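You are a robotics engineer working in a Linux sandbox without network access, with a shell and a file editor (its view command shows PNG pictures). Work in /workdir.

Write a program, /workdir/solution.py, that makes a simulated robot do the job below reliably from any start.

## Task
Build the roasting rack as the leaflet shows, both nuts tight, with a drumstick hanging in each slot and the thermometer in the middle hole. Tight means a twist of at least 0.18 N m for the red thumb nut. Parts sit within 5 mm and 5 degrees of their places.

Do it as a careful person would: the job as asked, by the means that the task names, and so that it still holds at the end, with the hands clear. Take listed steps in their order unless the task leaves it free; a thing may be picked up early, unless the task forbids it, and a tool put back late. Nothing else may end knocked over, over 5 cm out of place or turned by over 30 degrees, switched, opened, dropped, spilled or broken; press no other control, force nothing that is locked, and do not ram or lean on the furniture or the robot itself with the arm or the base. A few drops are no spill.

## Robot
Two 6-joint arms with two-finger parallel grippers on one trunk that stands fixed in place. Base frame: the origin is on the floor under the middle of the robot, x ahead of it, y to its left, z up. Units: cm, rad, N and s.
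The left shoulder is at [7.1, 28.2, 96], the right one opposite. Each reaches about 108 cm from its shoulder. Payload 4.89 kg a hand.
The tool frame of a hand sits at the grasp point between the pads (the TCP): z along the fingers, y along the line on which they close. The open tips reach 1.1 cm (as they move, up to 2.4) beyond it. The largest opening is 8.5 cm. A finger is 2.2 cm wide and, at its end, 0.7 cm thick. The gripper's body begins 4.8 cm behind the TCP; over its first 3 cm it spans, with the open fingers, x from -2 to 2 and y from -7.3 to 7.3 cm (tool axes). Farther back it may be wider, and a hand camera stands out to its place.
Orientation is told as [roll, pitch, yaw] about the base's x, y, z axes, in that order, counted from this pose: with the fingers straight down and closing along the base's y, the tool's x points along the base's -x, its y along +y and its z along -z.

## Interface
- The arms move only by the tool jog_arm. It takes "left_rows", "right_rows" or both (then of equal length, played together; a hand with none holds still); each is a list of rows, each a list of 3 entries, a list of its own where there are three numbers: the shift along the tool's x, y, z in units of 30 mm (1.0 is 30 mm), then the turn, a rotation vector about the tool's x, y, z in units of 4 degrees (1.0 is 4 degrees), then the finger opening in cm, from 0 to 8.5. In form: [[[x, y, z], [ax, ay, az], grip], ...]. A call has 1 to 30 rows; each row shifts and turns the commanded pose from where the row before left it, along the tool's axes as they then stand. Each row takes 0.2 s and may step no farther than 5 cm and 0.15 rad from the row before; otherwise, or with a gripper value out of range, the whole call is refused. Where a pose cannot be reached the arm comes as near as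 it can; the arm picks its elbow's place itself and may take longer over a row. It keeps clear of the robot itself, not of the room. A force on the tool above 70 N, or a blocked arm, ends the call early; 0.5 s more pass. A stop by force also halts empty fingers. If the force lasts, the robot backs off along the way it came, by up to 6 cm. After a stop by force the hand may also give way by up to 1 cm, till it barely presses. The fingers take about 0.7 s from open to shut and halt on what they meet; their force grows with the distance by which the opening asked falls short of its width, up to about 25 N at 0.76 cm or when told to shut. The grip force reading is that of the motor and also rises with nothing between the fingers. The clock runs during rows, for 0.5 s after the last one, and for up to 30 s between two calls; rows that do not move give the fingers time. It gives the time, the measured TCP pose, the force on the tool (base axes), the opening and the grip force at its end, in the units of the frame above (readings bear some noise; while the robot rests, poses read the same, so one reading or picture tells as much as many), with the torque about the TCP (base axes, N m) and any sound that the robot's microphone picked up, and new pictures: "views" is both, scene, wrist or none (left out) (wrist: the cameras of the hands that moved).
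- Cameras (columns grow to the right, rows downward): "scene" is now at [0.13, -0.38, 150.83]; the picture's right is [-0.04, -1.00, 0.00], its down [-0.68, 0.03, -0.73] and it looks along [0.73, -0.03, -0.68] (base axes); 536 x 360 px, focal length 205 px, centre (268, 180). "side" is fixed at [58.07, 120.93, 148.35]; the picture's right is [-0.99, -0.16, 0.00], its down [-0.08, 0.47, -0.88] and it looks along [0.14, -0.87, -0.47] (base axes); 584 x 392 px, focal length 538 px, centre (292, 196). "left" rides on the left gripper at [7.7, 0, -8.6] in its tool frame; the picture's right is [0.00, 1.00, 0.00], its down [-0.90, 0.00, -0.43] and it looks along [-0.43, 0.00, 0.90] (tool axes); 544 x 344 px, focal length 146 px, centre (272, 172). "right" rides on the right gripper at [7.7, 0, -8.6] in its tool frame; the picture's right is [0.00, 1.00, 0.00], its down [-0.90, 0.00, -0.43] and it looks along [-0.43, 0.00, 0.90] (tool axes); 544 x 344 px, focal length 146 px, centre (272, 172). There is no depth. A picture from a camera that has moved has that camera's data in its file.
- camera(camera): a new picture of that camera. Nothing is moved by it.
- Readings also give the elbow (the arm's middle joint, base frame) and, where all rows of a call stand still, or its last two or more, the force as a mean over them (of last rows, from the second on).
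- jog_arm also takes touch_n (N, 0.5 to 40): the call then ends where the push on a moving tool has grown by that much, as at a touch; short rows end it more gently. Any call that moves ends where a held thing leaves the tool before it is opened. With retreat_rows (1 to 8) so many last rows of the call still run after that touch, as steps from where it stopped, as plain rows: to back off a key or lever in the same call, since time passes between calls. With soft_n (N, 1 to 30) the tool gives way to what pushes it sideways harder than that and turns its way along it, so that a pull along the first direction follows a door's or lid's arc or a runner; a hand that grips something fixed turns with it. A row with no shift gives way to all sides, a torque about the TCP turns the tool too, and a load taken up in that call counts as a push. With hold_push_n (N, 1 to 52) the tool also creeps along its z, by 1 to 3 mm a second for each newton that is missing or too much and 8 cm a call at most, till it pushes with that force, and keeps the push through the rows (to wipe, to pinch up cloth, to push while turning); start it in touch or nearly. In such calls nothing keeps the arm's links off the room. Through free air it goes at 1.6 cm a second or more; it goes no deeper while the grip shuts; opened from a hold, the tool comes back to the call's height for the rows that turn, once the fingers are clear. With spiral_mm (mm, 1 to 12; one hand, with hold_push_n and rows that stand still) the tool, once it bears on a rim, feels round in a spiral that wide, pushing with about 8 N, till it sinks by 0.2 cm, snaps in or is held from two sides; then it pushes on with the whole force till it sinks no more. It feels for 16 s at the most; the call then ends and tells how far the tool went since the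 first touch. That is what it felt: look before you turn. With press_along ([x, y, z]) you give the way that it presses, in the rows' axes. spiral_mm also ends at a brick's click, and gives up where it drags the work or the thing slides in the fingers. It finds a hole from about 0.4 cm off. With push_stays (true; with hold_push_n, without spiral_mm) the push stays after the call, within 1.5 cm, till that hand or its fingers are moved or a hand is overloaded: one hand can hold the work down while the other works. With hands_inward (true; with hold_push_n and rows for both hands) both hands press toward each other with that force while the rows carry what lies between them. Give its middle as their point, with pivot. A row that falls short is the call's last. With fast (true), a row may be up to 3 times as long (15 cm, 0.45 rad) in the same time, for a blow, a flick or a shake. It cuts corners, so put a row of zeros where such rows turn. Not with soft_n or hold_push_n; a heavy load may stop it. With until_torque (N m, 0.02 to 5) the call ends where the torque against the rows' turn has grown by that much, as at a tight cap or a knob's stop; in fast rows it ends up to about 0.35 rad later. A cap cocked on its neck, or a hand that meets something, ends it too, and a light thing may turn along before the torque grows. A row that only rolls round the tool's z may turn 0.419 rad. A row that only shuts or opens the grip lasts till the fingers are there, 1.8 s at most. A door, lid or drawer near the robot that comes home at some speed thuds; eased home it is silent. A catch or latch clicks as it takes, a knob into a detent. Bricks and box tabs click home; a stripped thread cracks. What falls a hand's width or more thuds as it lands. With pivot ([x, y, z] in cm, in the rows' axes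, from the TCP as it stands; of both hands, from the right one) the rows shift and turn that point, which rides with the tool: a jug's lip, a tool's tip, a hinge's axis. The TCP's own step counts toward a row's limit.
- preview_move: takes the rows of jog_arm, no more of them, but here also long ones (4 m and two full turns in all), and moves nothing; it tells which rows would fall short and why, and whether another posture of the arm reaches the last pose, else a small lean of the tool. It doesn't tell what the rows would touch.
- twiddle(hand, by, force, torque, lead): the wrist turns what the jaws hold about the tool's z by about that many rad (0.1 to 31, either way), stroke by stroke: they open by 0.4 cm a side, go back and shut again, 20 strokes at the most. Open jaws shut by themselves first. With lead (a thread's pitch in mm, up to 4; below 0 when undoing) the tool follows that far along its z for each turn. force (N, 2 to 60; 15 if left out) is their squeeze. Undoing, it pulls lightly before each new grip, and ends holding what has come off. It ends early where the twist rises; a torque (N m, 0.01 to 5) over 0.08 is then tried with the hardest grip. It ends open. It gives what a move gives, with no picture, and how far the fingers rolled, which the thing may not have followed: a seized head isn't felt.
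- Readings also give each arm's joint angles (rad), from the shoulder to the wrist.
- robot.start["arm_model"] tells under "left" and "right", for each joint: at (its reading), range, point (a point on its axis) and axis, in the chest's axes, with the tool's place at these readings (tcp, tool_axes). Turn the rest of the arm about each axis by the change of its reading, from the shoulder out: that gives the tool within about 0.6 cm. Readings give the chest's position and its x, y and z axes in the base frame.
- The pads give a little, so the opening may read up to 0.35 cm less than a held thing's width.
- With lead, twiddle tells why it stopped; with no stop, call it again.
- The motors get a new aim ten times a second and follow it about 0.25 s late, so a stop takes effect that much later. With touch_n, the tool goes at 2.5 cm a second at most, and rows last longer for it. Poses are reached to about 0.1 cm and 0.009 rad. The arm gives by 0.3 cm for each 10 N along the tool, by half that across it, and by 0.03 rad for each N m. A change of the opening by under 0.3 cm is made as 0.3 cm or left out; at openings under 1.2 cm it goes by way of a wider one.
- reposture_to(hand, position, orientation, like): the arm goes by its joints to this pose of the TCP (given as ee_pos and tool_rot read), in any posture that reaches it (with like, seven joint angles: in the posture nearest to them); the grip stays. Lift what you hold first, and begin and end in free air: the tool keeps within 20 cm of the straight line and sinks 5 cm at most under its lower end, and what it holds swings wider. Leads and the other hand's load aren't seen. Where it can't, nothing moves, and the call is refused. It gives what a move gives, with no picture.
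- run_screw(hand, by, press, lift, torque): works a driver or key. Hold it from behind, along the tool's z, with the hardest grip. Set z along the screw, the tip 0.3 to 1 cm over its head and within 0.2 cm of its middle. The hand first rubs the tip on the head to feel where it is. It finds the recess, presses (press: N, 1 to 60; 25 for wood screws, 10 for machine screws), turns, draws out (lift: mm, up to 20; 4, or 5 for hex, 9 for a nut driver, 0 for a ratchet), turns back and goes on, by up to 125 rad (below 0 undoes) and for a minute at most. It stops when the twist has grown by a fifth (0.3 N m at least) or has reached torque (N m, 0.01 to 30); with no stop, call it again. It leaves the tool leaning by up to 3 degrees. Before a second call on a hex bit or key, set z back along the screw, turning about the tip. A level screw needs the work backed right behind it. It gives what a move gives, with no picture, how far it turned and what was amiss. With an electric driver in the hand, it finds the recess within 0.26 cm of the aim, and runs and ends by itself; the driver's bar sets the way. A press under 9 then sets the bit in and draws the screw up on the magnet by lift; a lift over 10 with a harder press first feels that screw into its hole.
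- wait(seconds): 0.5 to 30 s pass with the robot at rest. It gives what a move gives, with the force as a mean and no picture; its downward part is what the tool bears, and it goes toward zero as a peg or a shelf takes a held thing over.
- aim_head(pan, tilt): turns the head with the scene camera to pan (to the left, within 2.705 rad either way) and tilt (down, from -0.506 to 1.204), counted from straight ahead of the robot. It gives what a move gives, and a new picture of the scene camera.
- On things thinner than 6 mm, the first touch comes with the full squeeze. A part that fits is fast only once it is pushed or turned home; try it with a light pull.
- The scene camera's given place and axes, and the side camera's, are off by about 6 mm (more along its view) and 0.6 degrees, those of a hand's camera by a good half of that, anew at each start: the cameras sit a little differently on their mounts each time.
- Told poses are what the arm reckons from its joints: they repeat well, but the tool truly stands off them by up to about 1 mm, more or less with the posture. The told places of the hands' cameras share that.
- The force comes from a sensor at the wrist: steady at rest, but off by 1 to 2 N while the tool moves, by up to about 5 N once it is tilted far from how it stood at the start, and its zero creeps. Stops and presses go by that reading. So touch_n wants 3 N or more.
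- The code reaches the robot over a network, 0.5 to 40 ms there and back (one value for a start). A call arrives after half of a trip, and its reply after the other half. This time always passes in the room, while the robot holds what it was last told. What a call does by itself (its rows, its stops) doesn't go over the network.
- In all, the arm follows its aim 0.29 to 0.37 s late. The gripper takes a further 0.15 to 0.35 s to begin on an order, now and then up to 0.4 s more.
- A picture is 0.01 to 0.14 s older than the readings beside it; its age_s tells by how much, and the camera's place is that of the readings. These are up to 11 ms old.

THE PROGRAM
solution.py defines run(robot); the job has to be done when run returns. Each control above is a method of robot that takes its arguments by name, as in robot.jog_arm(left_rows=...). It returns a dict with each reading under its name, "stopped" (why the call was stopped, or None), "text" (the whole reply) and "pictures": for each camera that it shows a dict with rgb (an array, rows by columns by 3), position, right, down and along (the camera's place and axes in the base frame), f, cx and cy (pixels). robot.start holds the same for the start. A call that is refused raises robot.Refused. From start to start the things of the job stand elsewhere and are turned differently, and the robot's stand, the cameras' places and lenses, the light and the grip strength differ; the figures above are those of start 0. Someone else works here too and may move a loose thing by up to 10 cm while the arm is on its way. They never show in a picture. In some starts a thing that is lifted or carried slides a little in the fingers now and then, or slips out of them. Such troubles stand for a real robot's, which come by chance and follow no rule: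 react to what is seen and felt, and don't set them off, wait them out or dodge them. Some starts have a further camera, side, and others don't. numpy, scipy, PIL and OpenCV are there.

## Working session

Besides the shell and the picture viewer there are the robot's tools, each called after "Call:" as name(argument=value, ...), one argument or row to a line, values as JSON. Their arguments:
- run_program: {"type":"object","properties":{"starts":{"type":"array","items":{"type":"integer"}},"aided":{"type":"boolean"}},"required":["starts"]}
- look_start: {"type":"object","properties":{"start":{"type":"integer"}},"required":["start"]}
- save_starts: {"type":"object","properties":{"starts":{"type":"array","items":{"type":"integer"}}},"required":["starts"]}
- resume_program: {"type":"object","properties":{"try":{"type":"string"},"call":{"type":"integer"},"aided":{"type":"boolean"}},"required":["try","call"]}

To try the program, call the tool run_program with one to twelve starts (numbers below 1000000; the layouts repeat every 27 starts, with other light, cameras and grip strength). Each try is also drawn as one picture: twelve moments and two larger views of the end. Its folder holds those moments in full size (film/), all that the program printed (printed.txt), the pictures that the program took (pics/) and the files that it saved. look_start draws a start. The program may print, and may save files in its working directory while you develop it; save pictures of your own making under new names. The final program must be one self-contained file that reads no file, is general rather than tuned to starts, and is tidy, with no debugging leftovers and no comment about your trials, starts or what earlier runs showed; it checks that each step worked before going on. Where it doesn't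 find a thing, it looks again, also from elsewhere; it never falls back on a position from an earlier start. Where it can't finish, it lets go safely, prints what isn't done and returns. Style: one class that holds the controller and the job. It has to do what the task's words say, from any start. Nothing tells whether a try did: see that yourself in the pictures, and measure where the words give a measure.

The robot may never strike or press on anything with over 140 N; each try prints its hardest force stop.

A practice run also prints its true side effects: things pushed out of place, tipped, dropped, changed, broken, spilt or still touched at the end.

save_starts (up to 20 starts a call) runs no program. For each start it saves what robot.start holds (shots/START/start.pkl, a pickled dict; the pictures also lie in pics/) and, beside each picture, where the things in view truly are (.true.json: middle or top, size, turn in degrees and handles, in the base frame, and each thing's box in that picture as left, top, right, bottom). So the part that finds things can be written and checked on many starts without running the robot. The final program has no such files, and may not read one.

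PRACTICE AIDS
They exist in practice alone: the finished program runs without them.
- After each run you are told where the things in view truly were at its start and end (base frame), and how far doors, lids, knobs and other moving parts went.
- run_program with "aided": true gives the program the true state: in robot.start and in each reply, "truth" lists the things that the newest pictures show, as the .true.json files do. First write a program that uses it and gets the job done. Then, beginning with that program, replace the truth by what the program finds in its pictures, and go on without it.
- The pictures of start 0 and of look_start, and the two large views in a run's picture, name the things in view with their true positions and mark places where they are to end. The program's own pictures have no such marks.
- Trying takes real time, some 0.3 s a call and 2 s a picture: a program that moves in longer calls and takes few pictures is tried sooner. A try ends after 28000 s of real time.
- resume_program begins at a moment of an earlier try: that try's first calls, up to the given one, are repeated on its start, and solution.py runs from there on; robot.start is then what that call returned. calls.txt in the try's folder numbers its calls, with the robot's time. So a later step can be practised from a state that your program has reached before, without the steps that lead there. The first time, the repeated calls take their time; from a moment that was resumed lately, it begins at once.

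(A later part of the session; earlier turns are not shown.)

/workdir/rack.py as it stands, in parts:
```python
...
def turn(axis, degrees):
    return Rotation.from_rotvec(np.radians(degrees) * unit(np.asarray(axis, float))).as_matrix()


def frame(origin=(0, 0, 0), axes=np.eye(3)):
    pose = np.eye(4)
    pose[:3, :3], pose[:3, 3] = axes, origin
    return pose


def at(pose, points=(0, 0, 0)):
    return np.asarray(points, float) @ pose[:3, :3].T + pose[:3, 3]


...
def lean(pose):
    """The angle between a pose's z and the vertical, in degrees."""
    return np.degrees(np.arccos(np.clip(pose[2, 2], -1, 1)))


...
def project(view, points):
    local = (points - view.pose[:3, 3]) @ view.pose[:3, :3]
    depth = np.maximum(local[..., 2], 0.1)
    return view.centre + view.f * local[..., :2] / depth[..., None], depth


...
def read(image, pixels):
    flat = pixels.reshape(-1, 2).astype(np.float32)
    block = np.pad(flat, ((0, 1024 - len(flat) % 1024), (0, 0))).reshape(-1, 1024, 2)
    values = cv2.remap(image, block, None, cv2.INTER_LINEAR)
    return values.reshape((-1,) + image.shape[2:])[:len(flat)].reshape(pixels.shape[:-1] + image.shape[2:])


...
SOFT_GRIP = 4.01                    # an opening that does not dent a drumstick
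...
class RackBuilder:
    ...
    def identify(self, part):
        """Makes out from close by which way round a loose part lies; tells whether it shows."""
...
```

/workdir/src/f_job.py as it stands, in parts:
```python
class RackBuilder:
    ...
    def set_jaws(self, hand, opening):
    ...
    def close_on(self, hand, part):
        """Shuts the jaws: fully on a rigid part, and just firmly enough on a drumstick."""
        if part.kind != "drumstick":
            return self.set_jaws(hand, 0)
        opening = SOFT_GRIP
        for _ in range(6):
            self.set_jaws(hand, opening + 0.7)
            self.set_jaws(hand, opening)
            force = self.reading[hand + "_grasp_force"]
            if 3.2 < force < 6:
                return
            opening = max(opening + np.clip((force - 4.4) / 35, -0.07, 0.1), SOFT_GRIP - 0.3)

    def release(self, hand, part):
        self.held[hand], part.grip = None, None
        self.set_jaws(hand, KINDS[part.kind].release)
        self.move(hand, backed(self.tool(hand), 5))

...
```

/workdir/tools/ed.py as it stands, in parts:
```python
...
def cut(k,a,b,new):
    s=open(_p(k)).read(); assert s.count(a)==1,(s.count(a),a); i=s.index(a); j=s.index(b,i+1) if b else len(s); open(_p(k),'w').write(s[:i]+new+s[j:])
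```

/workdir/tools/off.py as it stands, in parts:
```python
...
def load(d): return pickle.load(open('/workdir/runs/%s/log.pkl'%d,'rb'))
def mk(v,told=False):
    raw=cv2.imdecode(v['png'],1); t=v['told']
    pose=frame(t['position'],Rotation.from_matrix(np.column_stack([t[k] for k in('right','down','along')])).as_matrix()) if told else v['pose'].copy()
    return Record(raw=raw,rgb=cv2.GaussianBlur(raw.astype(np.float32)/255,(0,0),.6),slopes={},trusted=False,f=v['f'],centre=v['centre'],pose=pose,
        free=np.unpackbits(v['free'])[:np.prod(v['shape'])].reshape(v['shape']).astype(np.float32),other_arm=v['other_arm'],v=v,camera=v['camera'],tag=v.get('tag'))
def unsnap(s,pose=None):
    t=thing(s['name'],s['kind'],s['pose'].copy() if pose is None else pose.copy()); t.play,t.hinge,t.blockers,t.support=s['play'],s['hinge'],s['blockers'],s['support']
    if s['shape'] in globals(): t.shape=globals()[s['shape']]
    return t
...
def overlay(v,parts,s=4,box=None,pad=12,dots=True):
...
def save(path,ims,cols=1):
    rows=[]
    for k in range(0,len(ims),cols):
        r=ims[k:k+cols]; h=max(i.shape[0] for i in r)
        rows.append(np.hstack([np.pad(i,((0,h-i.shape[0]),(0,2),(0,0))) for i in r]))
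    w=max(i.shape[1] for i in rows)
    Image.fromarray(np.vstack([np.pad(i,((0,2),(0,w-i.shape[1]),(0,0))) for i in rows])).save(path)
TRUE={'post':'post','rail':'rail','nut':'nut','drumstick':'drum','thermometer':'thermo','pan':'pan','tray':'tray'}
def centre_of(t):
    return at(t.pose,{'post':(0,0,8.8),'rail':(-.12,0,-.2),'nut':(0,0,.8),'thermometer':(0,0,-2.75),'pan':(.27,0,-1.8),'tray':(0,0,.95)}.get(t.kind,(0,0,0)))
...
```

Call:
resume_program(
  try="034_start145",
  call=286,
  aided=true,
)

```text
start 145: the program ran to its end; ended at 884 s after 81 calls; force stops 0; side effects: none; picture: runs/037_start145/film.png
truly, at the start (base frame, cm): rack post middle [70.5, 34.5, 84.6], turned -90.0 degrees; rack post middle [70.5, 27.5, 84.6], turned -90.0 degrees; slotted rail middle [97.1, -4.0, 77.0], turned -90.0 degrees; spiced drumstick middle [87.0, 36.0, 77.9], turned -90.0 degrees; spiced drumstick middle [87.0, 29.4, 77.9], turned -90.0 degrees; spiced drumstick middle [87.0, 22.8, 77.9], turned -90.0 degrees; spiced drumstick middle [87.0, -30.8, 77.9], turned -90.0 degrees; spiced drumstick middle [87.0, -37.4, 77.9], turned -90.0 degrees; spiced drumstick middle [87.0, -44.0, 77.9], turned -90.0 degrees; oven thermometer middle [70.5, -42.5, 80.1], turned -90.0 degrees; red thumb nut middle [71.6, -17.9, 76.2], turned 178.0 degrees; red thumb nut middle [72.7, -47.3, 76.2], turned 89.0 degrees; ribbed meat tray middle [87.0, -37.4, 76.3], turned -90.0 degrees; white prep board middle [83.0, -4.0, 78.4], turned -90.0 degrees; drip pan middle [84.5, -4.0, 77.2], turned -90.0 degrees
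truly, at the end (base frame, cm): rack post middle [84.2, 14.6, 84.6], turned -92.0 degrees; rack post middle [84.2, -22.6, 84.6], turned -91.0 degrees; slotted rail middle [84.2, -3.9, 92.5], turned -90.0 degrees; spiced drumstick middle [87.0, 36.0, 77.9], turned -90.0 degrees; spiced drumstick middle [87.0, 29.4, 77.9], turned -90.0 degrees; spiced drumstick middle [87.0, 22.8, 77.9], turned -90.0 degrees; spiced drumstick middle [87.0, -30.8, 77.9], turned -90.0 degrees; spiced drumstick middle [87.0, -37.3, 77.9], turned -90.0 degrees; spiced drumstick middle [87.0, -44.0, 77.9], turned -90.0 degrees; oven thermometer middle [70.5, -42.5, 80.1], turned -90.0 degrees; red thumb nut middle [84.2, 14.6, 93.5], turned 156.0 degrees; ribbed meat tray middle [87.0, -37.4, 76.3], turned -90.0 degrees; ribbed meat tray middle [87.0, 29.4, 76.3], turned -90.0 degrees; drip pan middle [84.5, -4.0, 77.2], turned -90.0 degrees; white prep board middle [83.0, -4.0, 78.4], turned -90.0 degrees; rack leaflet middle [117.3, -11.6, 87.3], turned -78.0 degrees
['4.71']>4.69/0.1,4.69/0.0 ['4.33']>4.28/0.0,4.28/0.0 ['4.01']>4.08/2.7,4.08/2.2
['4.65']>4.62/0.0,4.62/0.1 ['4.27']>4.25/0.1,4.25/0.0 ['3.95']>4.08/2.9,4.08/3.1
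['4.59']>4.62/0.0,4.62/0.0 ['4.21']>4.25/0.1,4.25/0.2 ['3.89']>4.01/5.9,4.01/5.9
['4.59']>4.56/0.1,4.56/0.1 ['4.21']>4.15/0.1,4.15/0.0 ['3.89']>4.05/4.7,4.05/4.6
['4.59']>4.59/0.1,4.59/0.1 ['4.21']>4.22/0.1,4.22/0.1 ['3.89']>4.05/4.2,4.05/4.1
['4.59']>4.62/0.1,4.62/0.0 ['4.21']>4.25/0.2,4.25/0.1 ['3.89']>4.05/5.9,4.05/5.4
['4.55']>4.59/0.1,4.59/0.0 ['4.17']>4.22/0.0,4.22/0.1 ['3.85']>4.01/5.9,4.01/6.3
['4.50']>4.49/0.0,4.49/0.0 ['4.12']>4.22/0.0,4.22/0.1 ['3.80']>4.01/7.1,4.01/6.8
['4.50']>4.49/0.1,4.49/0.1 ['4.12']>4.15/0.1,4.15/0.1 ['3.80']>4.01/7.1,4.01/7.1
['4.50']>4.49/0.0,4.49/0.2 ['4.12']>4.15/0.0,4.15/0.0 ['3.80']>4.01/7.2,4.01/7.1
['4.45']>4.49/0.0,4.49/0.1 ['4.07']>4.11/1.3,4.11/0.9 ['3.75']>4.01/7.9,4.01/8.3
['4.40']>4.45/0.0,4.45/0.0 ['4.02']>4.08/1.2,4.08/1.4 ['3.70']>3.94/11.2,3.94/11.2
['4.71']>4.69/0.1,4.69/0.0 ['4.33']>4.28/0.0,4.28/0.1 ['4.01']>4.08/2.0,4.08/1.7
real 114 s, robot 884 s, views 0
```

```bash
cd /workdir && cat tools/ed.py && python - <<'E'
exec(open('tools/ed.py').read())
cut('f','''        """Shuts the jaws: fully on a rigid''','''    def release(''','''        """Shuts the jaws: fully on a rigid part, and just firmly enough on a drumstick.

        A long stroke would dent it, so the last one is as short as the jaws can make it.
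        """
        if part.kind != "drumstick":
            return self.set_jaws(hand, 0)
        opening = SOFT_GRIP
        for _ in range(4):
            for slack in (0.7, 0.32, 0):
                self.set_jaws(hand, opening + slack)
            force = self.reading[hand + "_grasp_force"]
            if 3.2 < force < 6:
                return
            opening = max(opening + np.clip((force - 4.4) / 35, -0.07, 0.1), SOFT_GRIP - 0.17)

''')
E
grep -n -A18 "def close_on" src/f_job.py; cat src/c_parts.py
```

```text
"edit helpers: exec in a script; sub(file, old, new), cut(file, from, to, new)"
import glob
def _p(k): return glob.glob('/workdir/src/%s_*.py'%k)[0] if len(k)==1 else '/workdir/'+k
def sub(k,old,new):
    s=open(_p(k)).read(); assert s.count(old)==1,(s.count(old),old); open(_p(k),'w').write(s.replace(old,new))
def cut(k,a,b,new):
    s=open(_p(k)).read(); assert s.count(a)==1,(s.count(a),a); i=s.index(a); j=s.index(b,i+1) if b else len(s); open(_p(k),'w').write(s[:i]+new+s[j:])
580:    def close_on(self, hand, part):
581-        """Shuts the jaws: fully on a rigid part, and just firmly enough on a drumstick.
582-
583-        A long stroke would dent it, so the last one is as short as the jaws can make it.
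584-        """
585-        if part.kind != "drumstick":
586-            return self.set_jaws(hand, 0)
587-        opening = SOFT_GRIP
588-        for _ in range(4):
589-            for slack in (0.7, 0.32, 0):
590-                self.set_jaws(hand, opening + slack)
591-            force = self.reading[hand + "_grasp_force"]
592-            if 3.2 < force < 6:
593-                return
594-            opening = max(opening + np.clip((force - 4.4) / 35, -0.07, 0.1), SOFT_GRIP - 0.17)
595-
596-    def release(self, hand, part):
597-        self.held[hand], part.grip = None, None
598-        self.set_jaws(hand, KINDS[part.kind].release)


# The parts of the kit, in cm. Each outline is given in the part's own axes, with x away
# from the side marked FRONT and z up as the part stands in the finished rack.

BOARD, BOARD_THICKNESS = (18.5, 44.0), 1.4
POST_HOLES = np.array([(-12.5, 31.5, 0.4), (-12.5, 38.5, 0.4)])      # the board's stands for the parts
PROBE_REST, RAIL_REST = np.array([-12.5, -38.5, 7.5]), np.array([14.1, 0, 1.8])
TRAY = (7.8, 10.0, 1.5)
POST_SPAN = 18.62                   # from the rack's middle to a socket
SOCKET_DEPTH = 3.2
BOARD_LEVEL = -3.6                  # the pan's origin lies between the tops of its sockets
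POST_SHOULDER, POST_LENGTH = 16.5, 17.6
RAIL_THICKNESS, STUD = 0.4, 0.7     # the stud stands out of the rail by that much
RAIL_LEVEL = POST_SHOULDER + RAIL_THICKNESS - SOCKET_DEPTH
RAIL_FRONT, RAIL_BACK, RAIL_END = -2.97, 2.73, 20.2
SLOTS = (-14.1, -8.46, -2.82, 2.82, 8.46, 14.1)
SLOT_END = -0.5
PROBE_HOLE = np.array([1.62, 0.0, 0.0])
NUT_RADIUS, NUT_HEIGHT, COLLAR_RADIUS, COLLAR_HEIGHT = 1.27, 1.6, 0.85, 0.6
DIAL_RADIUS, DIAL_HEIGHT, PROBE_LENGTH = 2.1, 1.3, 6.8
MEAT = ((-6.33, 0), (-6.24, 0.8), (-5.73, 1.58), (-5, 1.94), (-4, 2.09), (-2.7, 2.09), (-1.5, 2.0),
        (-0.5, 1.75), (0.5, 1.39), (1.5, 1.0), (2.8, 0.64))
BONE = ((3.0, 0.62), (4.7, 0.62))
KNUCKLE = ((4.9, 0.8), (5.02, 1.08), (5.25, 1.22), (5.6, 1.23), (6.0, 0.97), (6.3, 0.45), (6.37, 0))


def socket_outline(eye, y=0.0):
    return face(rectangle(1.46, 1.46, (0, y)), 0, 0.25, GREY)


def sockets_outline(eye):
    return np.vstack([socket_outline(eye, y) for y in (-POST_SPAN, POST_SPAN)])


def pan_outline(eye):
    walls = prism(eye, rectangle(7.45, 20.9, (0.3, 0)), BOARD_LEVEL, -1.9, 1.5, 9, -GREY)
    return np.vstack([walls[(np.abs(walls[:, 0]) < 6) | (np.abs(walls[:, 1]) < 19)], sockets_outline(eye)[::3]])


def board_outline(eye):
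    return face(rectangle(*BOARD), 0, 2.5, GREY)


def tray_outline(eye):
    return prism(eye, rectangle(*TRAY[:2]), 0, TRAY[2], 1.2, 9, -GREY)


def post_outline(eye):
    """The origin is the middle of the foot."""
    stud = cylinder(eye, 0.27, POST_SHOULDER + 0.2, POST_LENGTH, 0.25)
    return np.vstack([prism(eye, rectangle(0.7, 0.7), 0, POST_SHOULDER, 0.22, 0.7),
                      stud[stud[:, 2] > POST_SHOULDER + 0.3]])


def shaft_outline(eye):
    """The two sides of a short length of post."""
    edges = prism(eye, rectangle(0.7, 0.7), -0.3, 0.3, 9, 0.2)
    return edges[np.abs(edges[:, 5]) > 0.9]


def rail_outline(eye):
    """The origin is on the top face, midway between the holes for the studs."""
    corners = [(RAIL_FRONT, -RAIL_END), (RAIL_BACK, -RAIL_END), (RAIL_BACK, RAIL_END), (RAIL_FRONT, RAIL_END)]
    for y in SLOTS[::-1]:
        corners += [(RAIL_FRONT, y + 1.1), (RAIL_FRONT + 0.6, y + 0.7), (SLOT_END, y + 0.7),
                    (SLOT_END, y - 0.7), (RAIL_FRONT + 0.6, y - 0.7), (RAIL_FRONT, y - 1.1)]
    rim = face(np.array(corners), 0, 0.5)
    rim = rim[(np.abs(rim[:, 4]) < 0.9) | (np.arange(len(rim)) % 2 == 0)]
    walls = rim[np.sum((eye - rim[:, :3]) * rim[:, 6:9], 1) > 0]
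    walls[:, 2] = -RAIL_THICKNESS
    holes = [circle(y * Y, 0.4, 12) for y in (-POST_SPAN, POST_SPAN)] + [circle(PROBE_HOLE, 0.35, 10)]
    return np.vstack([rim, walls] + holes)


def nut_outline(eye):
    """The origin is the middle of the underside."""
    disc = cylinder(eye, NUT_RADIUS, COLLAR_HEIGHT, NUT_HEIGHT, 0.3, RED)
    collar = cylinder(eye, COLLAR_RADIUS, 0, COLLAR_HEIGHT, 0.3, RED)
    outlines = [beside(eye, disc, COLLAR_RADIUS, 0), beside(eye, collar, NUT_RADIUS, COLLAR_HEIGHT)]
    if abs(unit(eye)[2]) > 0.5:
        outlines.append(circle(Z * NUT_HEIGHT * (eye[2] > 0), 0.28, 8, -GREY))
    return np.vstack(outlines)


def drumstick_outline(eye):
    return np.vstack([lathe(eye, MEAT, 0.4, RED), lathe(eye, BONE, 0.4), lathe(eye, KNUCKLE, 0.3)])


def dial_outline(eye):
    """The origin is the middle of the dial's underside."""
    body = cylinder(eye, DIAL_RADIUS, 0, DIAL_HEIGHT, 0.35)
    if eye[2] < DIAL_HEIGHT:
        return body
    return np.vstack([body[body[:, 2] < DIAL_HEIGHT], circle(DIAL_HEIGHT * Z, DIAL_RADIUS, 36)])


def thermometer_outline(eye):
    probe = cylinder(eye, 0.2, -PROBE_LENGTH, 0, 0.25)
    return np.vstack([dial_outline(eye), probe if eye[2] < 0 else beside(eye, probe, DIAL_RADIUS, 0)])


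def dish(x, half_x, half_y, floor, height):
    walls = [box((x + s * (half_x - 0.3), 0, floor + height / 2), (0.3, half_y, height / 2)) for s in (-1, 1)]
    walls += [box((x, s * (half_y - 0.3), floor + height / 2), (half_x, 0.3, height / 2)) for s in (-1, 1)]
    return np.vstack(walls + [box((x, 0, floor), (half_x, half_y, 0.3))])


OUTLINES = {"pan": pan_outline, "socket": socket_outline, "board": board_outline, "tray": tray_outline,
            "post": post_outline, "rail": rail_outline, "nut": nut_outline, "drumstick": drumstick_outline,
            "thermometer": thermometer_outline}
SOLIDS = {
    "pan": dish(0.3, 7.5, 21, BOARD_LEVEL, 1.7),
    "socket": box((0, 0, -1.8), (1.45, 1.45, 1.75)),
    "board": np.vstack([box((0, 0, -2), BOARD + (2,)), box((0, 0, -BOARD_THICKNESS - 20), (90, 150, 20)),
                        box((BOARD[0] + 13, 0, 10), (8, 24, 15))]),          # with the table and the leaflet
    "stands": np.vstack([box(POST_HOLES.mean(0) + 1.9 * Z, (2.6, 6.8, 2.3)),
                         box(PROBE_REST - 3.8 * Z, (2.5, 2.5, 3.7)),
                         *(box(RAIL_REST + (0, y, -1.1), (3, 0.6, 0.6)) for y in (-10.5, 10.5))]),
    "tray": dish(0, TRAY[0], TRAY[1], 0, TRAY[2]),
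    "post": np.vstack([box((0, 0, 8.25), (0.7, 0.7, 8.25)), box((0, 0, 17), (0, 0, 0.35), 0.27)]),
    "rail": box((-0.12, 0, -0.2), (2.85, RAIL_END, 0.2)),
    "nut": box((0, 0, 0.8), (0.5, 0.5, 0.1), 0.7),
    "drumstick": np.vstack([box((0, 0, -3), (0, 0, 1.2), 2.1), box((0, 0, 0), radius=1.6),
                            box((0, 0, 3), (0, 0, 2), 0.7), box((0, 0, 5.5), radius=1.0)]),
    "thermometer": np.vstack([box((0, 0, 0.65), (1.3, 1.3, 0.05), 0.65), box((0, 0, -3.4), (0, 0, 3.2), 0.2)]),
}
```

```bash
cd /workdir && cat src/b_shapes.py; grep -n "identify\|I[0-9]* \(True\|False\)\|!!!\|F[0-9]* fallen" runs/034_start146/dev.txt | cut -c1-200 | head -40
```

```text
# An outline is an array with a row for each sample of an edge: its place, its direction,
# the way outward, and a tint. The tint is the colour in which the inside exceeds the
# outside; zero accepts any contrast.

def samples(points, along, outward, tint=(0, 0, 0)):
    return np.hstack([np.broadcast_to(np.asarray(a, float), np.shape(points))
                      for a in (points, along, outward, tint)]).reshape(-1, 12)


def line(a, b, outward, step, tint=(0, 0, 0)):
    a, b = np.asarray(a, float), np.asarray(b, float)
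    count = max(1, int(round(norm(b - a) / step)))
    share = (np.arange(count)[:, None] + 1.0) / (count + 1.0)
    return samples(a + share * (b - a), unit(b - a), outward, tint)


def circle(centre, radius, count, tint=(0, 0, 0)):
    angle = 2 * np.pi * (np.arange(count) + 0.5) / count
    outward = np.stack([np.cos(angle), np.sin(angle), 0 * angle], 1)
    return samples(centre + radius * outward, np.cross(Z, outward), outward, tint)


def rectangle(half_x, half_y, centre=(0, 0)):
    return np.array([(-1, -1), (1, -1), (1, 1), (-1, 1)]) * (half_x, half_y) + centre


def face(corners, height, step, tint=(0, 0, 0)):
    ring = np.column_stack([corners, np.full(len(corners), height)])
    return np.vstack([line(a, b, unit(np.cross(b - a, Z)), step, tint)
                      for a, b in zip(ring, np.roll(ring, -1, 0))])


def against_background(eye, rim, way):
    """What belongs to the silhouette of an upper (way 1) or lower (way -1) rim."""
    side_seen = np.sum((eye - rim[:, :3]) * rim[:, 6:9], 1) > 0
    rim[:, 8] = way
    return rim[side_seen != (way * (eye[2] - rim[:, 2]) > 0)]


def prism(eye, corners, low, high, step, upright_step, tint=(0, 0, 0)):
    """The silhouette of an upright prism; its corners run anticlockwise."""
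    edges = [against_background(eye, face(corners, z, step, tint), way) for z, way in ((high, 1), (low, -1))]
    ring = np.column_stack([corners, np.zeros(len(corners))])
    normals = unit(np.cross(np.roll(ring, -1, 0) - ring, Z))
    seen = np.sum((eye - ring) * normals, 1) > 0
    for k in np.flatnonzero(seen != np.roll(seen, 1)):
        edges.append(line(ring[k] + low * Z, ring[k] + high * Z, normals[k] + normals[k - 1], upright_step, tint))
    return np.vstack(edges)


def cylinder(eye, radius, low, high, step, tint=(0, 0, 0)):
    """The silhouette of an upright cylinder."""
    count = max(10, int(6.3 * radius / step))
    edges = [against_background(eye, circle(z * Z, radius, count, tint), way) for z, way in ((high, 1), (low, -1))]
    distance = np.hypot(eye[0], eye[1])
    if distance > 1.2 * radius:
        for side in (-1, 1):
            outward = turn(Z, side * np.degrees(np.arccos(radius / distance))) @ unit(eye * (1, 1, 0))
            edges.append(line(radius * outward + low * Z, radius * outward + high * Z, outward, step, tint))
    return np.vstack(edges)


def beside(eye, outline, radius, height):
    """The samples that show beside a level disc."""
    way = eye - outline[:, :3]
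    return outline[norm(outline[:, :2] + way[:, :2] * (height - outline[:, 2:3]) / way[:, 2:], axis=1) > radius]


def lathe(eye, profile, step, tint=(0, 0, 0)):
    """The silhouette of a smooth body of revolution; the profile lists (height, radius)."""
    profile = np.asarray(profile, float)
    length = np.r_[0, np.cumsum(norm(np.diff(profile, axis=0), axis=1))]
    where = np.linspace(0, length[-1], int(length[-1] / 0.05))
    height, radius = (cv2.GaussianBlur(np.interp(where, length, c)[:, None], (1, 0), 0, sigmaY=3,
                                       borderType=cv2.BORDER_REPLICATE)[:, 0] for c in profile.T)
    out, up = unit(np.stack([np.gradient(height), -np.gradient(radius)], 1)).T
    cosine = (out * radius - up * (eye[2] - height)) / (out * np.hypot(eye[0], eye[1]) + 1e-9)
    edges, grazing = [np.zeros((0, 12))], np.abs(cosine) < 1
    for side in (-1, 1):
        angle = np.arctan2(eye[1], eye[0]) + side * np.arccos(cosine[grazing])
        radial = np.stack([np.cos(angle), np.sin(angle), 0 * angle], 1)
        points = radial * radius[grazing, None] + height[grazing, None] * Z
        normals = radial * out[grazing, None] + up[grazing, None] * Z
        run = np.cumsum(norm(np.diff(points, axis=0, prepend=points[:1]), axis=1))
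        keep = np.unique(run // step, return_index=True)[1]
        edges.append(samples(points, unit(np.cross(normals, eye - points)), normals, tint)[keep])
    return np.vstack(edges)
31:  73.0   #52 identify nut 1
32: 118.4     -> I8 True nut 1 sup 0.38 at [69.26 -1.23 76.12] lean 0.1/0 E[-0.04 -0.03 -0.08] axis [-0. -0.  1.]
33: 118.4   #61 identify nut 2
34: 136.3     -> I9 True nut 2 sup 0.37 at [ 71.79 -16.17  76.16] lean 0.1/0 E[-0.01 -0.07 -0.04] axis [-0. -0.  1.]
128: 554.5     !!! the nut 1 slipped out of the fingers
132: 585.9     F36 fallen nut 18.6s 7
136: 585.9     #265 identify nut 1
137: 627.9       -> I37 True nut 1 sup 0.30 at [69.25  8.33 75.91] lean 90.1/180 E[-0.15  0.23 -0.29] axis [ 0.47 -0.88 -0.  ]
146: 700.6     F41 fallen nut 15.4s 6
150: 700.6     #308 identify nut 1
151: 734.7       -> I42 True nut 1 sup 0.33 at [69.34  8.12 75.73] lean 0.2/180 E[-0.06  0.02 -0.47] axis [-0. -0.  1.]
219:1020.7     F51 fallen nut 15.1s 6
223:1020.7     #467 identify nut 1
224:1058.5       -> I52 True nut 1 sup 0.32 at [72.8  16.12 75.73] lean 0.2/180 E[-0.    0.02 -0.47] axis [-0.  0.  1.]
341:1492.9     F65 fallen nut 14.5s 6
345:1492.9     #701 identify nut 1
346:1528.3       -> I66 True nut 1 sup 0.31 at [72.78 15.75 75.74] lean 0.2/180 E[-0.02  0.05 -0.46] axis [-0.  0.  1.]
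501:1999.2   !!! the left nut failed again and again
```

```bash
cd /workdir && cat > tools/idset.py <<'E'
"collects all identify() cases into dev/idset.pkl"
exec(open('/workdir/tools/off.py').read())
import os
out=[]
for f in sorted(glob.glob('/workdir/runs/0[3-9]*/log.pkl')):
    d=f.split('/')[-2]; L=load(d)
    board=[t for t in L['things'] if t['kind']=='board']
    for k,e in enumerate(L['log']):
        if e.get('identify'):
            out.append(dict(run=d,k=k,views=[L['views'][i] for i in e['views']],before=e['before'][0],after=e['after'][0],board=board[0]['pose'] if board else None))
pickle.dump(out,open('/workdir/dev/idset.pkl','wb')); print(len(out))
E
python tools/idset.py; cat > /tmp/idl.py <<'E'
exec(open('/workdir/tools/off.py').read())
S=pickle.load(open('/workdir/dev/idset.pkl','rb'))
for i,c in enumerate(S):
    p=unsnap(c['after']); T=[u for v in c['views'] for u in v['truth'] if TRUE[p.kind] in u['name']]
    u=min(T,key=lambda u:norm(u['centre']-centre_of(p))) if T else None
    if p.kind!='nut' or not u or u['tilt']!=0 or lean(p.pose)>3 or norm(u['centre']-centre_of(p))>.25:
        print(i,c['run'],c['k'],p.kind,'sup %.2f lean %.0f'%(p.support,lean(p.pose)),u and (u['tilt'],u['centre']),u and centre_of(p)-u['centre'],'before lean %.0f'%lean(c['before']),'board z %.2f'%c['board'][2,3])
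E
python /tmp/idl.py
```

```text
249
11 030_start130 9 nut sup 0.38 lean 90 (90, [63.2, 0.7, 75.2]) [-0.03  0.03 -0.12] before lean 90 board z 75.28
18 032_start115 23 post sup 0.50 lean 81 (99, [72.8, 14.5, 77.3]) [ 1.1  -0.07  0.12] before lean 81 board z 75.52
19 032_start115 45 rail sup 0.56 lean 0 (0, [97.2, -4.0, 77.0]) [-0.    0.03  0.14] before lean 0 board z 75.52
20 032_start115 58 rail sup 0.55 lean 24 (24, [75.5, -3.8, 76.8]) [0.   0.07 0.06] before lean 22 board z 75.52
21 032_start115 68 rail sup 0.55 lean 24 (24, [75.5, -3.8, 76.8]) [0.02 0.03 0.05] before lean 22 board z 75.52
22 032_start115 77 rail sup 0.53 lean 24 (24, [75.5, -3.8, 76.8]) [0.   0.06 0.07] before lean 22 board z 75.52
23 032_start115 86 rail sup 0.52 lean 24 (24, [75.5, -3.8, 76.8]) [0.02 0.05 0.04] before lean 22 board z 75.52
26 032_start128 19 post sup 0.52 lean 86 (94, [83.0, 32.9, 77.0]) [-1.14  0.27  0.01] before lean 86 board z 75.29
27 032_start128 23 post sup 0.50 lean 86 (94, [83.0, 32.9, 77.0]) [-1.15  0.25  0.02] before lean 86 board z 75.29
28 032_start128 26 post sup 0.52 lean 86 (94, [83.0, 32.9, 77.0]) [-1.14  0.26  0.  ] before lean 86 board z 75.29
29 032_start128 30 post sup 0.39 lean 89 (94, [83.0, 32.9, 77.0]) [-1.11  0.19  0.15] before lean 87 board z 75.29
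30 032_start128 33 post sup 0.50 lean 86 (94, [83.0, 32.9, 77.0]) [-1.13  0.25  0.02] before lean 86 board z 75.29
31 032_start128 36 post sup 0.53 lean 86 (94, [83.0, 32.9, 77.0]) [-1.13  0.27  0.  ] before lean 86 board z 75.29
40 032_start134 54 drumstick sup 0.47 lean 83 (84, [79.2, -5.8, 77.9]) [0.04 0.12 0.07] before lean 83 board z 75.44
41 032_start134 127 thermometer sup 0.14 lean 74 (180, [84.3, 12.5, 79.8]) [  8.33 -18.76   1.99] before lean 62 board z 75.44
42 032_start134 128 thermometer sup 0.21 lean 74 (180, [84.3, 12.5, 79.8]) [3.8  0.87 1.  ] before lean 61 board z 75.44
43 032_start134 131 thermometer sup 0.17 lean 74 (180, [84.3, 12.5, 79.8]) [4.34 2.76 0.73] before lean 100 board z 75.44
44 032_start134 132 thermometer sup 0.23 lean 74 (180, [84.3, 12.5, 79.8]) [  9.75 -10.07  -0.81] before lean 80 board z 75.44
45 032_start134 135 thermometer sup 0.24 lean 74 (180, [84.3, 12.5, 79.8]) [3.   2.86 1.04] before lean 99 board z 75.44
46 032_start134 136 thermometer sup 0.11 lean 74 (180, [84.3, 12.5, 79.8]) [  1.97 -18.47  -4.26] before lean 67 board z 75.44
47 032_start134 139 thermometer sup 0.21 lean 74 (180, [84.3, 12.5, 79.8]) [  8.5  -10.48   0.59] before lean 94 board z 75.44
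48 032_start134 140 thermometer sup 0.16 lean 74 (180, [84.3, 12.5, 79.8]) [ 12.53 -15.34   3.8 ] before lean 61 board z 75.44
51 032_start5 31 rail sup 0.54 lean 0 (0, [102.1, -4.0, 77.0]) [0.01 0.02 0.01] before lean 0 board z 75.36
52 032_start5 48 nut sup 0.33 lean 180 (180, [102.0, -37.0, 76.2]) [0.07 0.05 0.02] before lean 28 board z 75.36
53 032_start5 53 nut sup 0.34 lean 180 None None before lean 90 board z 75.36
54 032_start5 57 nut sup 0.32 lean 180 None None before lean 155 board z 75.36
55 032_start5 60 nut sup 0.33 lean 180 None None before lean 155 board z 75.36
56 032_start5 64 nut sup 0.36 lean 180 None None before lean 172 board z 75.36
57 032_start5 67 nut sup 0.34 lean 180 None None before lean 174 board z 75.36
58 032_start5 70 nut sup 0.37 lean 180 None None before lean 157 board z 75.36
59 032_start5 75 drumstick sup 0.42 lean 91 (92, [80.3, -28.1, 77.5]) [ 0.15 -0.03  0.01] before lean 93 board z 75.36
60 032_start5 90 drumstick sup 0.46 lean 97 (97, [91.2, -40.8, 77.7]) [0.08 0.02 0.05] before lean 96 board z 75.36
61 032_start5 119 drumstick sup 0.51 lean 87 (87, [82.8, 19.1, 77.7]) [ 0.01  0.08 -0.07] before lean 86 board z 75.36
62 032_start5 138 drumstick sup 0.47 lean 89 (89, [93.2, 22.8, 78.0]) [-0.12 -0.   -0.05] before lean 89 board z 75.36
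63 032_start5 155 drumstick sup 0.47 lean 97 (97, [91.2, -40.8, 77.7]) [0.1  0.04 0.02] before lean 96 board z 75.36
64 032_start5 159 drumstick sup 0.46 lean 97 (97, [91.2, -40.8, 77.7]) [0.09 0.   0.05] before lean 96 board z 75.36
65 032_start5 162 drumstick sup 0.46 lean 97 (97, [91.2, -40.8, 77.7]) [0.09 0.03 0.05] before lean 96 board z 75.36
66 032_start5 166 drumstick sup 0.48 lean 97 (97, [91.2, -40.8, 77.7]) [0.09 0.04 0.03] before lean 96 board z 75.36
67 032_start5 169 drumstick sup 0.47 lean 97 (97, [91.2, -40.8, 77.7]) [0.1  0.03 0.04] before lean 96 board z 75.36
68 032_start5 172 drumstick sup 0.47 lean 97 (97, [91.2, -40.8, 77.7]) [0.08 0.01 0.06] before lean 96 board z 75.36
71 033_start136 102 drumstick sup 0.46 lean 90 (90, [92.0, 41.0, 77.9]) [-0.    0.07 -0.02] before lean 90 board z 75.43
72 033_start136 106 drumstick sup 0.48 lean 90 (90, [92.0, 41.0, 77.9]) [-0.03  0.09 -0.01] before lean 90 board z 75.43
73 033_start136 111 drumstick sup 0.48 lean 90 (90, [92.0, 41.0, 77.9]) [-0.06  0.06 -0.01] before lean 88 board z 75.43
74 033_start136 114 drumstick sup 0.47 lean 90 (90, [92.0, 41.0, 77.9]) [-0.03  0.09 -0.  ] before lean 90 board z 75.43
75 033_start136 118 drumstick sup 0.47 lean 90 (90, [92.0, 41.0, 77.9]) [-0.03  0.07 -0.01] before lean 90 board z 75.43
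76 033_start136 122 drumstick sup 0.48 lean 90 (90, [92.0, 41.0, 77.9]) [-0.03  0.06 -0.02] before lean 90 board z 75.43
77 033_start136 125 drumstick sup 0.47 lean 90 (90, [92.0, 41.0, 77.9]) [-0.02  0.07 -0.  ] before lean 90 board z 75.43
78 033_start136 128 drumstick sup 0.48 lean 90 (90, [92.0, 41.0, 77.9]) [-0.04  0.09 -0.01] before lean 90 board z 75.43
79 033_start136 132 drumstick sup 0.46 lean 90 (90, [92.0, 41.0, 77.9]) [-0.    0.06 -0.  ] before lean 90 board z 75.43
80 033_start136 135 drumstick sup 0.49 lean 90 (90, [92.0, 41.0, 77.9]) [-0.01  0.08 -0.01] before lean 90 board z 75.43
81 033_start136 139 drumstick sup 0.47 lean 90 (90, [92.0, 41.0, 77.9]) [-0.03  0.07 -0.01] before lean 88 board z 75.43
82 033_start136 143 drumstick sup 0.47 lean 90 (90, [92.0, 41.0, 77.9]) [-0.03  0.06 -0.01] before lean 90 board z 75.43
83 033_start136 146 drumstick sup 0.46 lean 90 (90, [92.0, 41.0, 77.9]) [-0.02  0.08 -0.03] before lean 90 board z 75.43
84 033_start136 149 drumstick sup 0.47 lean 90 (90, [92.0, 41.0, 77.9]) [-0.04  0.07 -0.02] before lean 90 board z 75.43
85 033_start136 152 drumstick sup 0.47 lean 90 (90, [92.0, 41.0, 77.9]) [-0.02  0.08 -0.01] before lean 90 board z 75.43
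86 033_start136 155 drumstick sup 0.47 lean 90 (90, [92.0, 41.0, 77.9]) [-0.04  0.06 -0.01] before lean 90 board z 75.43
87 033_start136 158 drumstick sup 0.48 lean 90 (90, [92.0, 41.0, 77.9]) [-0.02  0.06 -0.01] before lean 90 board z 75.43
88 033_start136 161 drumstick sup 0.47 lean 90 (90, [92.0, 41.0, 77.9]) [-0.01  0.07 -0.01] before lean 90 board z 75.43
89 033_start136 165 drumstick sup 0.47 lean 90 (90, [92.0, 41.0, 77.9]) [0.01 0.06 0.  ] before lean 90 board z 75.43
90 033_start136 169 drumstick sup 0.47 lean 90 (90, [92.0, 41.0, 77.9]) [-0.01  0.06 -0.02] before lean 90 board z 75.43
91 033_start136 172 drumstick sup 0.46 lean 90 (90, [92.0, 41.0, 77.9]) [-0.    0.06 -0.01] before lean 90 board z 75.43
92 033_start136 175 drumstick sup 0.46 lean 90 (90, [92.0, 41.0, 77.9]) [-0.02  0.07 -0.02] before lean 90 board z 75.43
93 033_start136 178 drumstick sup 0.48 lean 90 (90, [92.0, 41.0, 77.9]) [-0.02  0.05 -0.01] before lean 90 board z 75.43
94 033_start136 181 drumstick sup 0.48 lean 90 (90, [92.0, 41.0, 77.9]) [-0.02  0.06 -0.01] before lean 90 board z 75.43
95 033_start136 184 drumstick sup 0.49 lean 90 (90, [92.0, 41.0, 77.9]) [-0.02  0.09 -0.01] before lean 90 board z 75.43
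96 033_start136 187 drumstick sup 0.47 lean 90 (90, [92.0, 41.0, 77.9]) [-0.    0.05 -0.01] before lean 90 board z 75.43
97 033_start136 190 drumstick sup 0.47 lean 90 (90, [92.0, 41.0, 77.9]) [-0.    0.07 -0.  ] before lean 90 board z 75.43
98 033_start136 193 drumstick sup 0.48 lean 90 (90, [92.0, 41.0, 77.9]) [-0.04  0.08 -0.  ] before lean 90 board z 75.43
99 033_start136 197 drumstick sup 0.48 lean 90 (90, [92.0, 41.0, 77.9]) [-0.02  0.08 -0.01] before lean 90 board z 75.43
100 033_start136 201 drumstick sup 0.48 lean 90 (90, [92.0, 41.0, 77.9]) [-0.03  0.07 -0.01] before lean 90 board z 75.43
101 033_start136 204 drumstick sup 0.46 lean 90 (90, [92.0, 41.0, 77.9]) [-0.02  0.05 -0.02] before lean 90 board z 75.43
102 033_start136 207 drumstick sup 0.48 lean 90 (90, [92.0, 41.0, 77.9]) [-0.03  0.06 -0.02] before lean 90 board z 75.43
103 033_start136 211 drumstick sup 0.46 lean 90 (90, [92.0, 41.0, 77.9]) [-0.04  0.06 -0.  ] before lean 90 board z 75.43
104 033_start136 214 drumstick sup 0.47 lean 90 (90, [92.0, 41.0, 77.9]) [-0.02  0.08  0.  ] before lean 90 board z 75.43
105 033_start136 217 drumstick sup 0.47 lean 90 (90, [92.0, 41.0, 77.9]) [-0.02  0.07 -0.01] before lean 90 board z 75.43
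106 033_start136 221 drumstick sup 0.47 lean 90 (90, [92.0, 41.0, 77.9]) [-0.01  0.07 -0.  ] before lean 90 board z 75.43
107 033_start136 224 drumstick sup 0.46 lean 90 (90, [92.0, 41.0, 77.9]) [-0.02  0.08 -0.02] before lean 90 board z 75.43
108 033_start136 227 drumstick sup 0.47 lean 90 (90, [92.0, 41.0, 77.9]) [-0.01  0.08 -0.02] before lean 90 board z 75.43
109 033_start136 231 drumstick sup 0.48 lean 90 (90, [92.0, 41.0, 77.9]) [-0.05  0.07  0.  ] before lean 90 board z 75.43
110 033_start136 235 drumstick sup 0.47 lean 90 (90, [92.0, 41.0, 77.9]) [-0.03  0.07 -0.01] before lean 90 board z 75.43
111 033_start136 239 drumstick sup 0.47 lean 90 (90, [92.0, 41.0, 77.9]) [-0.01  0.07 -0.02] before lean 90 board z 75.43
112 033_start136 242 drumstick sup 0.48 lean 90 (90, [92.0, 41.0, 77.9]) [-0.01  0.06  0.  ] before lean 90 board z 75.43
113 033_start136 245 drumstick sup 0.46 lean 90 (90, [92.0, 41.0, 77.9]) [-0.03  0.07 -0.03] before lean 90 board z 75.43
114 033_start136 249 drumstick sup 0.47 lean 90 (90, [92.0, 41.0, 77.9]) [-0.02  0.06 -0.02] before lean 90 board z 75.43
115 033_start136 252 drumstick sup 0.47 lean 90 (90, [92.0, 41.0, 77.9]) [-0.02  0.07 -0.02] before lean 90 board z 75.43
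116 033_start136 256 drumstick sup 0.46 lean 90 (90, [92.0, 41.0, 77.9]) [-0.02  0.08  0.  ] before lean 88 board z 75.43
117 033_start136 259 drumstick sup 0.48 lean 90 (90, [92.0, 41.0, 77.9]) [-0.03  0.06 -0.  ] before lean 90 board z 75.43
118 033_start136 262 drumstick sup 0.47 lean 90 (90, [92.0, 41.0, 77.9]) [-0.01  0.07  0.01] before lean 90 board z 75.43
119 033_start136 265 drumstick sup 0.47 lean 90 (90, [92.0, 41.0, 77.9]) [-0.05  0.07 -0.  ] before lean 90 board z 75.43
120 033_start136 268 drumstick sup 0.47 lean 90 (90, [92.0, 41.0, 77.9]) [-0.01  0.07 -0.01] before lean 90 board z 75.43
121 033_start136 272 drumstick sup 0.47 lean 90 (90, [92.0, 41.0, 77.9]) [-0.01  0.05 -0.01] before lean 90 board z 75.43
122 033_start136 275 drumstick sup 0.47 lean 90 (90, [92.0, 41.0, 77.9]) [ 0.01  0.05 -0.02] before lean 90 board z 75.43
123 033_start136 279 drumstick sup 0.47 lean 90 (90, [92.0, 41.0, 77.9]) [-0.03  0.07 -0.  ] before lean 90 board z 75.43
124 033_start136 284 drumstick sup 0.48 lean 90 (90, [92.0, 41.0, 77.9]) [-0.    0.07 -0.03] before lean 88 board z 75.43
125 033_start136 287 drumstick sup 0.47 lean 90 (90, [92.0, 41.0, 77.9]) [-0.03  0.07 -0.03] before lean 90 board z 75.43
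126 033_start136 290 drumstick sup 0.49 lean 90 (90, [92.0, 41.0, 77.9]) [-0.03  0.07 -0.  ] before lean 90 board z 75.43
127 033_start136 293 drumstick sup 0.46 lean 90 (90, [92.0, 41.0, 77.9]) [-0.04  0.05 -0.03] before lean 90 board z 75.43
128 033_start136 296 drumstick sup 0.47 lean 90 (90, [92.0, 41.0, 77.9]) [-0.03  0.06  0.  ] before lean 90 board z 75.43
129 033_start136 300 drumstick sup 0.47 lean 90 (90, [92.0, 41.0, 77.9]) [-0.02  0.08 -0.02] before lean 90 board z 75.43
130 033_start136 304 drumstick sup 0.47 lean 90 (90, [92.0, 41.0, 77.9]) [-0.03  0.06 -0.  ] before lean 90 board z 75.43
131 033_start136 307 drumstick sup 0.46 lean 90 (90, [92.0, 41.0, 77.9]) [-0.03  0.06  0.  ] before lean 90 board z 75.43
132 033_start136 310 drumstick sup 0.46 lean 90 (90, [92.0, 41.0, 77.9]) [-0.03  0.06 -0.01] before lean 90 board z 75.43
133 033_start136 313 drumstick sup 0.46 lean 90 (90, [92.0, 41.0, 77.9]) [ 0.03  0.07 -0.02] before lean 90 board z 75.43
134 033_start136 317 drumstick sup 0.47 lean 90 (90, [92.0, 41.0, 77.9]) [-0.01  0.07 -0.04] before lean 90 board z 75.43
135 033_start136 321 drumstick sup 0.47 lean 90 (90, [92.0, 41.0, 77.9]) [-0.03  0.08 -0.01] before lean 90 board z 75.43
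136 033_start136 324 drumstick sup 0.47 lean 90 (90, [92.0, 41.0, 77.9]) [-0.02  0.08 -0.  ] before lean 90 board z 75.43
137 033_start136 327 drumstick sup 0.47 lean 90 (90, [92.0, 41.0, 77.9]) [-0.02  0.07 -0.01] before lean 90 board z 75.43
138 033_start136 330 drumstick sup 0.47 lean 90 (90, [92.0, 41.0, 77.9]) [-0.03  0.08 -0.01] before lean 90 board z 75.43
139 033_start136 334 drumstick sup 0.47 lean 90 (90, [92.0, 41.0, 77.9]) [-0.05  0.07 -0.02] before lean 90 board z 75.43
218 033_start153 9 nut sup 0.40 lean 90 (90, [63.5, -35.8, 75.2]) [ 0.11 -0.07 -0.05] before lean 90 board z 75.38
236 034_start146 37 nut sup 0.30 lean 90 (180, [69.4, 8.1, 76.2]) [-0.15  0.23 -0.29] before lean 177 board z 75.36
237 034_start146 42 nut sup 0.33 lean 0 (180, [69.4, 8.1, 76.2]) [-0.06  0.02 -0.47] before lean 101 board z 75.36
238 034_start146 52 nut sup 0.32 lean 0 (180, [72.8, 16.1, 76.2]) [-0.    0.02 -0.47] before lean 97 board z 75.36
239 034_start146 66 nut sup 0.31 lean 0 (180, [72.8, 15.7, 76.2]) [-0.02  0.05 -0.46] before lean 94 board z 75.36
244 034_start157 9 nut sup 0.40 lean 90 (90, [63.2, 0.7, 75.2]) [ 0.02 -0.07 -0.02] before lean 90 board z 75.44
```

```bash
cd /workdir && cat >> tools/idset.py <<'E'
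keep=[c for i,c in enumerate(out) if not (c['run'] in('033_start136','033_start145') and c['after']['kind']=='drumstick' and c['k']>110)]
pickle.dump(keep,open('/workdir/dev/idset.pkl','wb')); print(len(keep))
E
python tools/idset.py; cat > /tmp/idv.py <<'E'
exec(open('/workdir/tools/off.py').read())
S=pickle.load(open('/workdir/dev/idset.pkl','rb'))
ims=[]
for c in S:
    if (c['run'],c['k']) in (('034_start146',37),('034_start146',42),('034_start146',8),('032_start5',48)):
        V=[mk(v) for v in c['views']]; p=unsnap(c['after'])
        T=[u for v in c['views'] for u in v['truth'] if 'nut' in u['name']]; u=min(T,key=lambda u:norm(u['centre']-centre_of(p)))
        p.pose=frame(u['centre'],turn(Y,u['tilt']))@frame(-.8*Z)
        for v in V:
            q=project(v,np.array([u['centre']]))[0][0]; b=(int(q[0])-20,int(q[1])-20,int(q[0])+20,int(q[1])+20)
            ims+=[overlay(v,[p],4.6,b,dots=False),overlay(v,[p],4.6,b)]
            print(c['run'],c['k'],at(v.pose)-u['centre'])
save('/workdir/v/a.png',ims,6)
E
python /tmp/idv.py
```

```text
249
182
032_start5 48 [-9.55 -9.52  6.94]
032_start5 48 [-10.31   5.88   8.62]
032_start5 48 [ -1.29 -15.2    3.05]
034_start146 8 [-10.34  -9.24   7.9 ]
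034_start146 8 [-4.35 12.9   7.78]
034_start146 8 [ 9.4  -6.94 10.79]
034_start146 37 [-12.68   6.21   8.13]
034_start146 37 [ -4.61 -13.19   8.1 ]
034_start146 37 [-0.16 12.94  9.87]
034_start146 42 [-12.57   5.97   8.07]
034_start146 42 [ -1.11 -14.01   8.07]
034_start146 42 [-13.32  -7.85   4.8 ]
```

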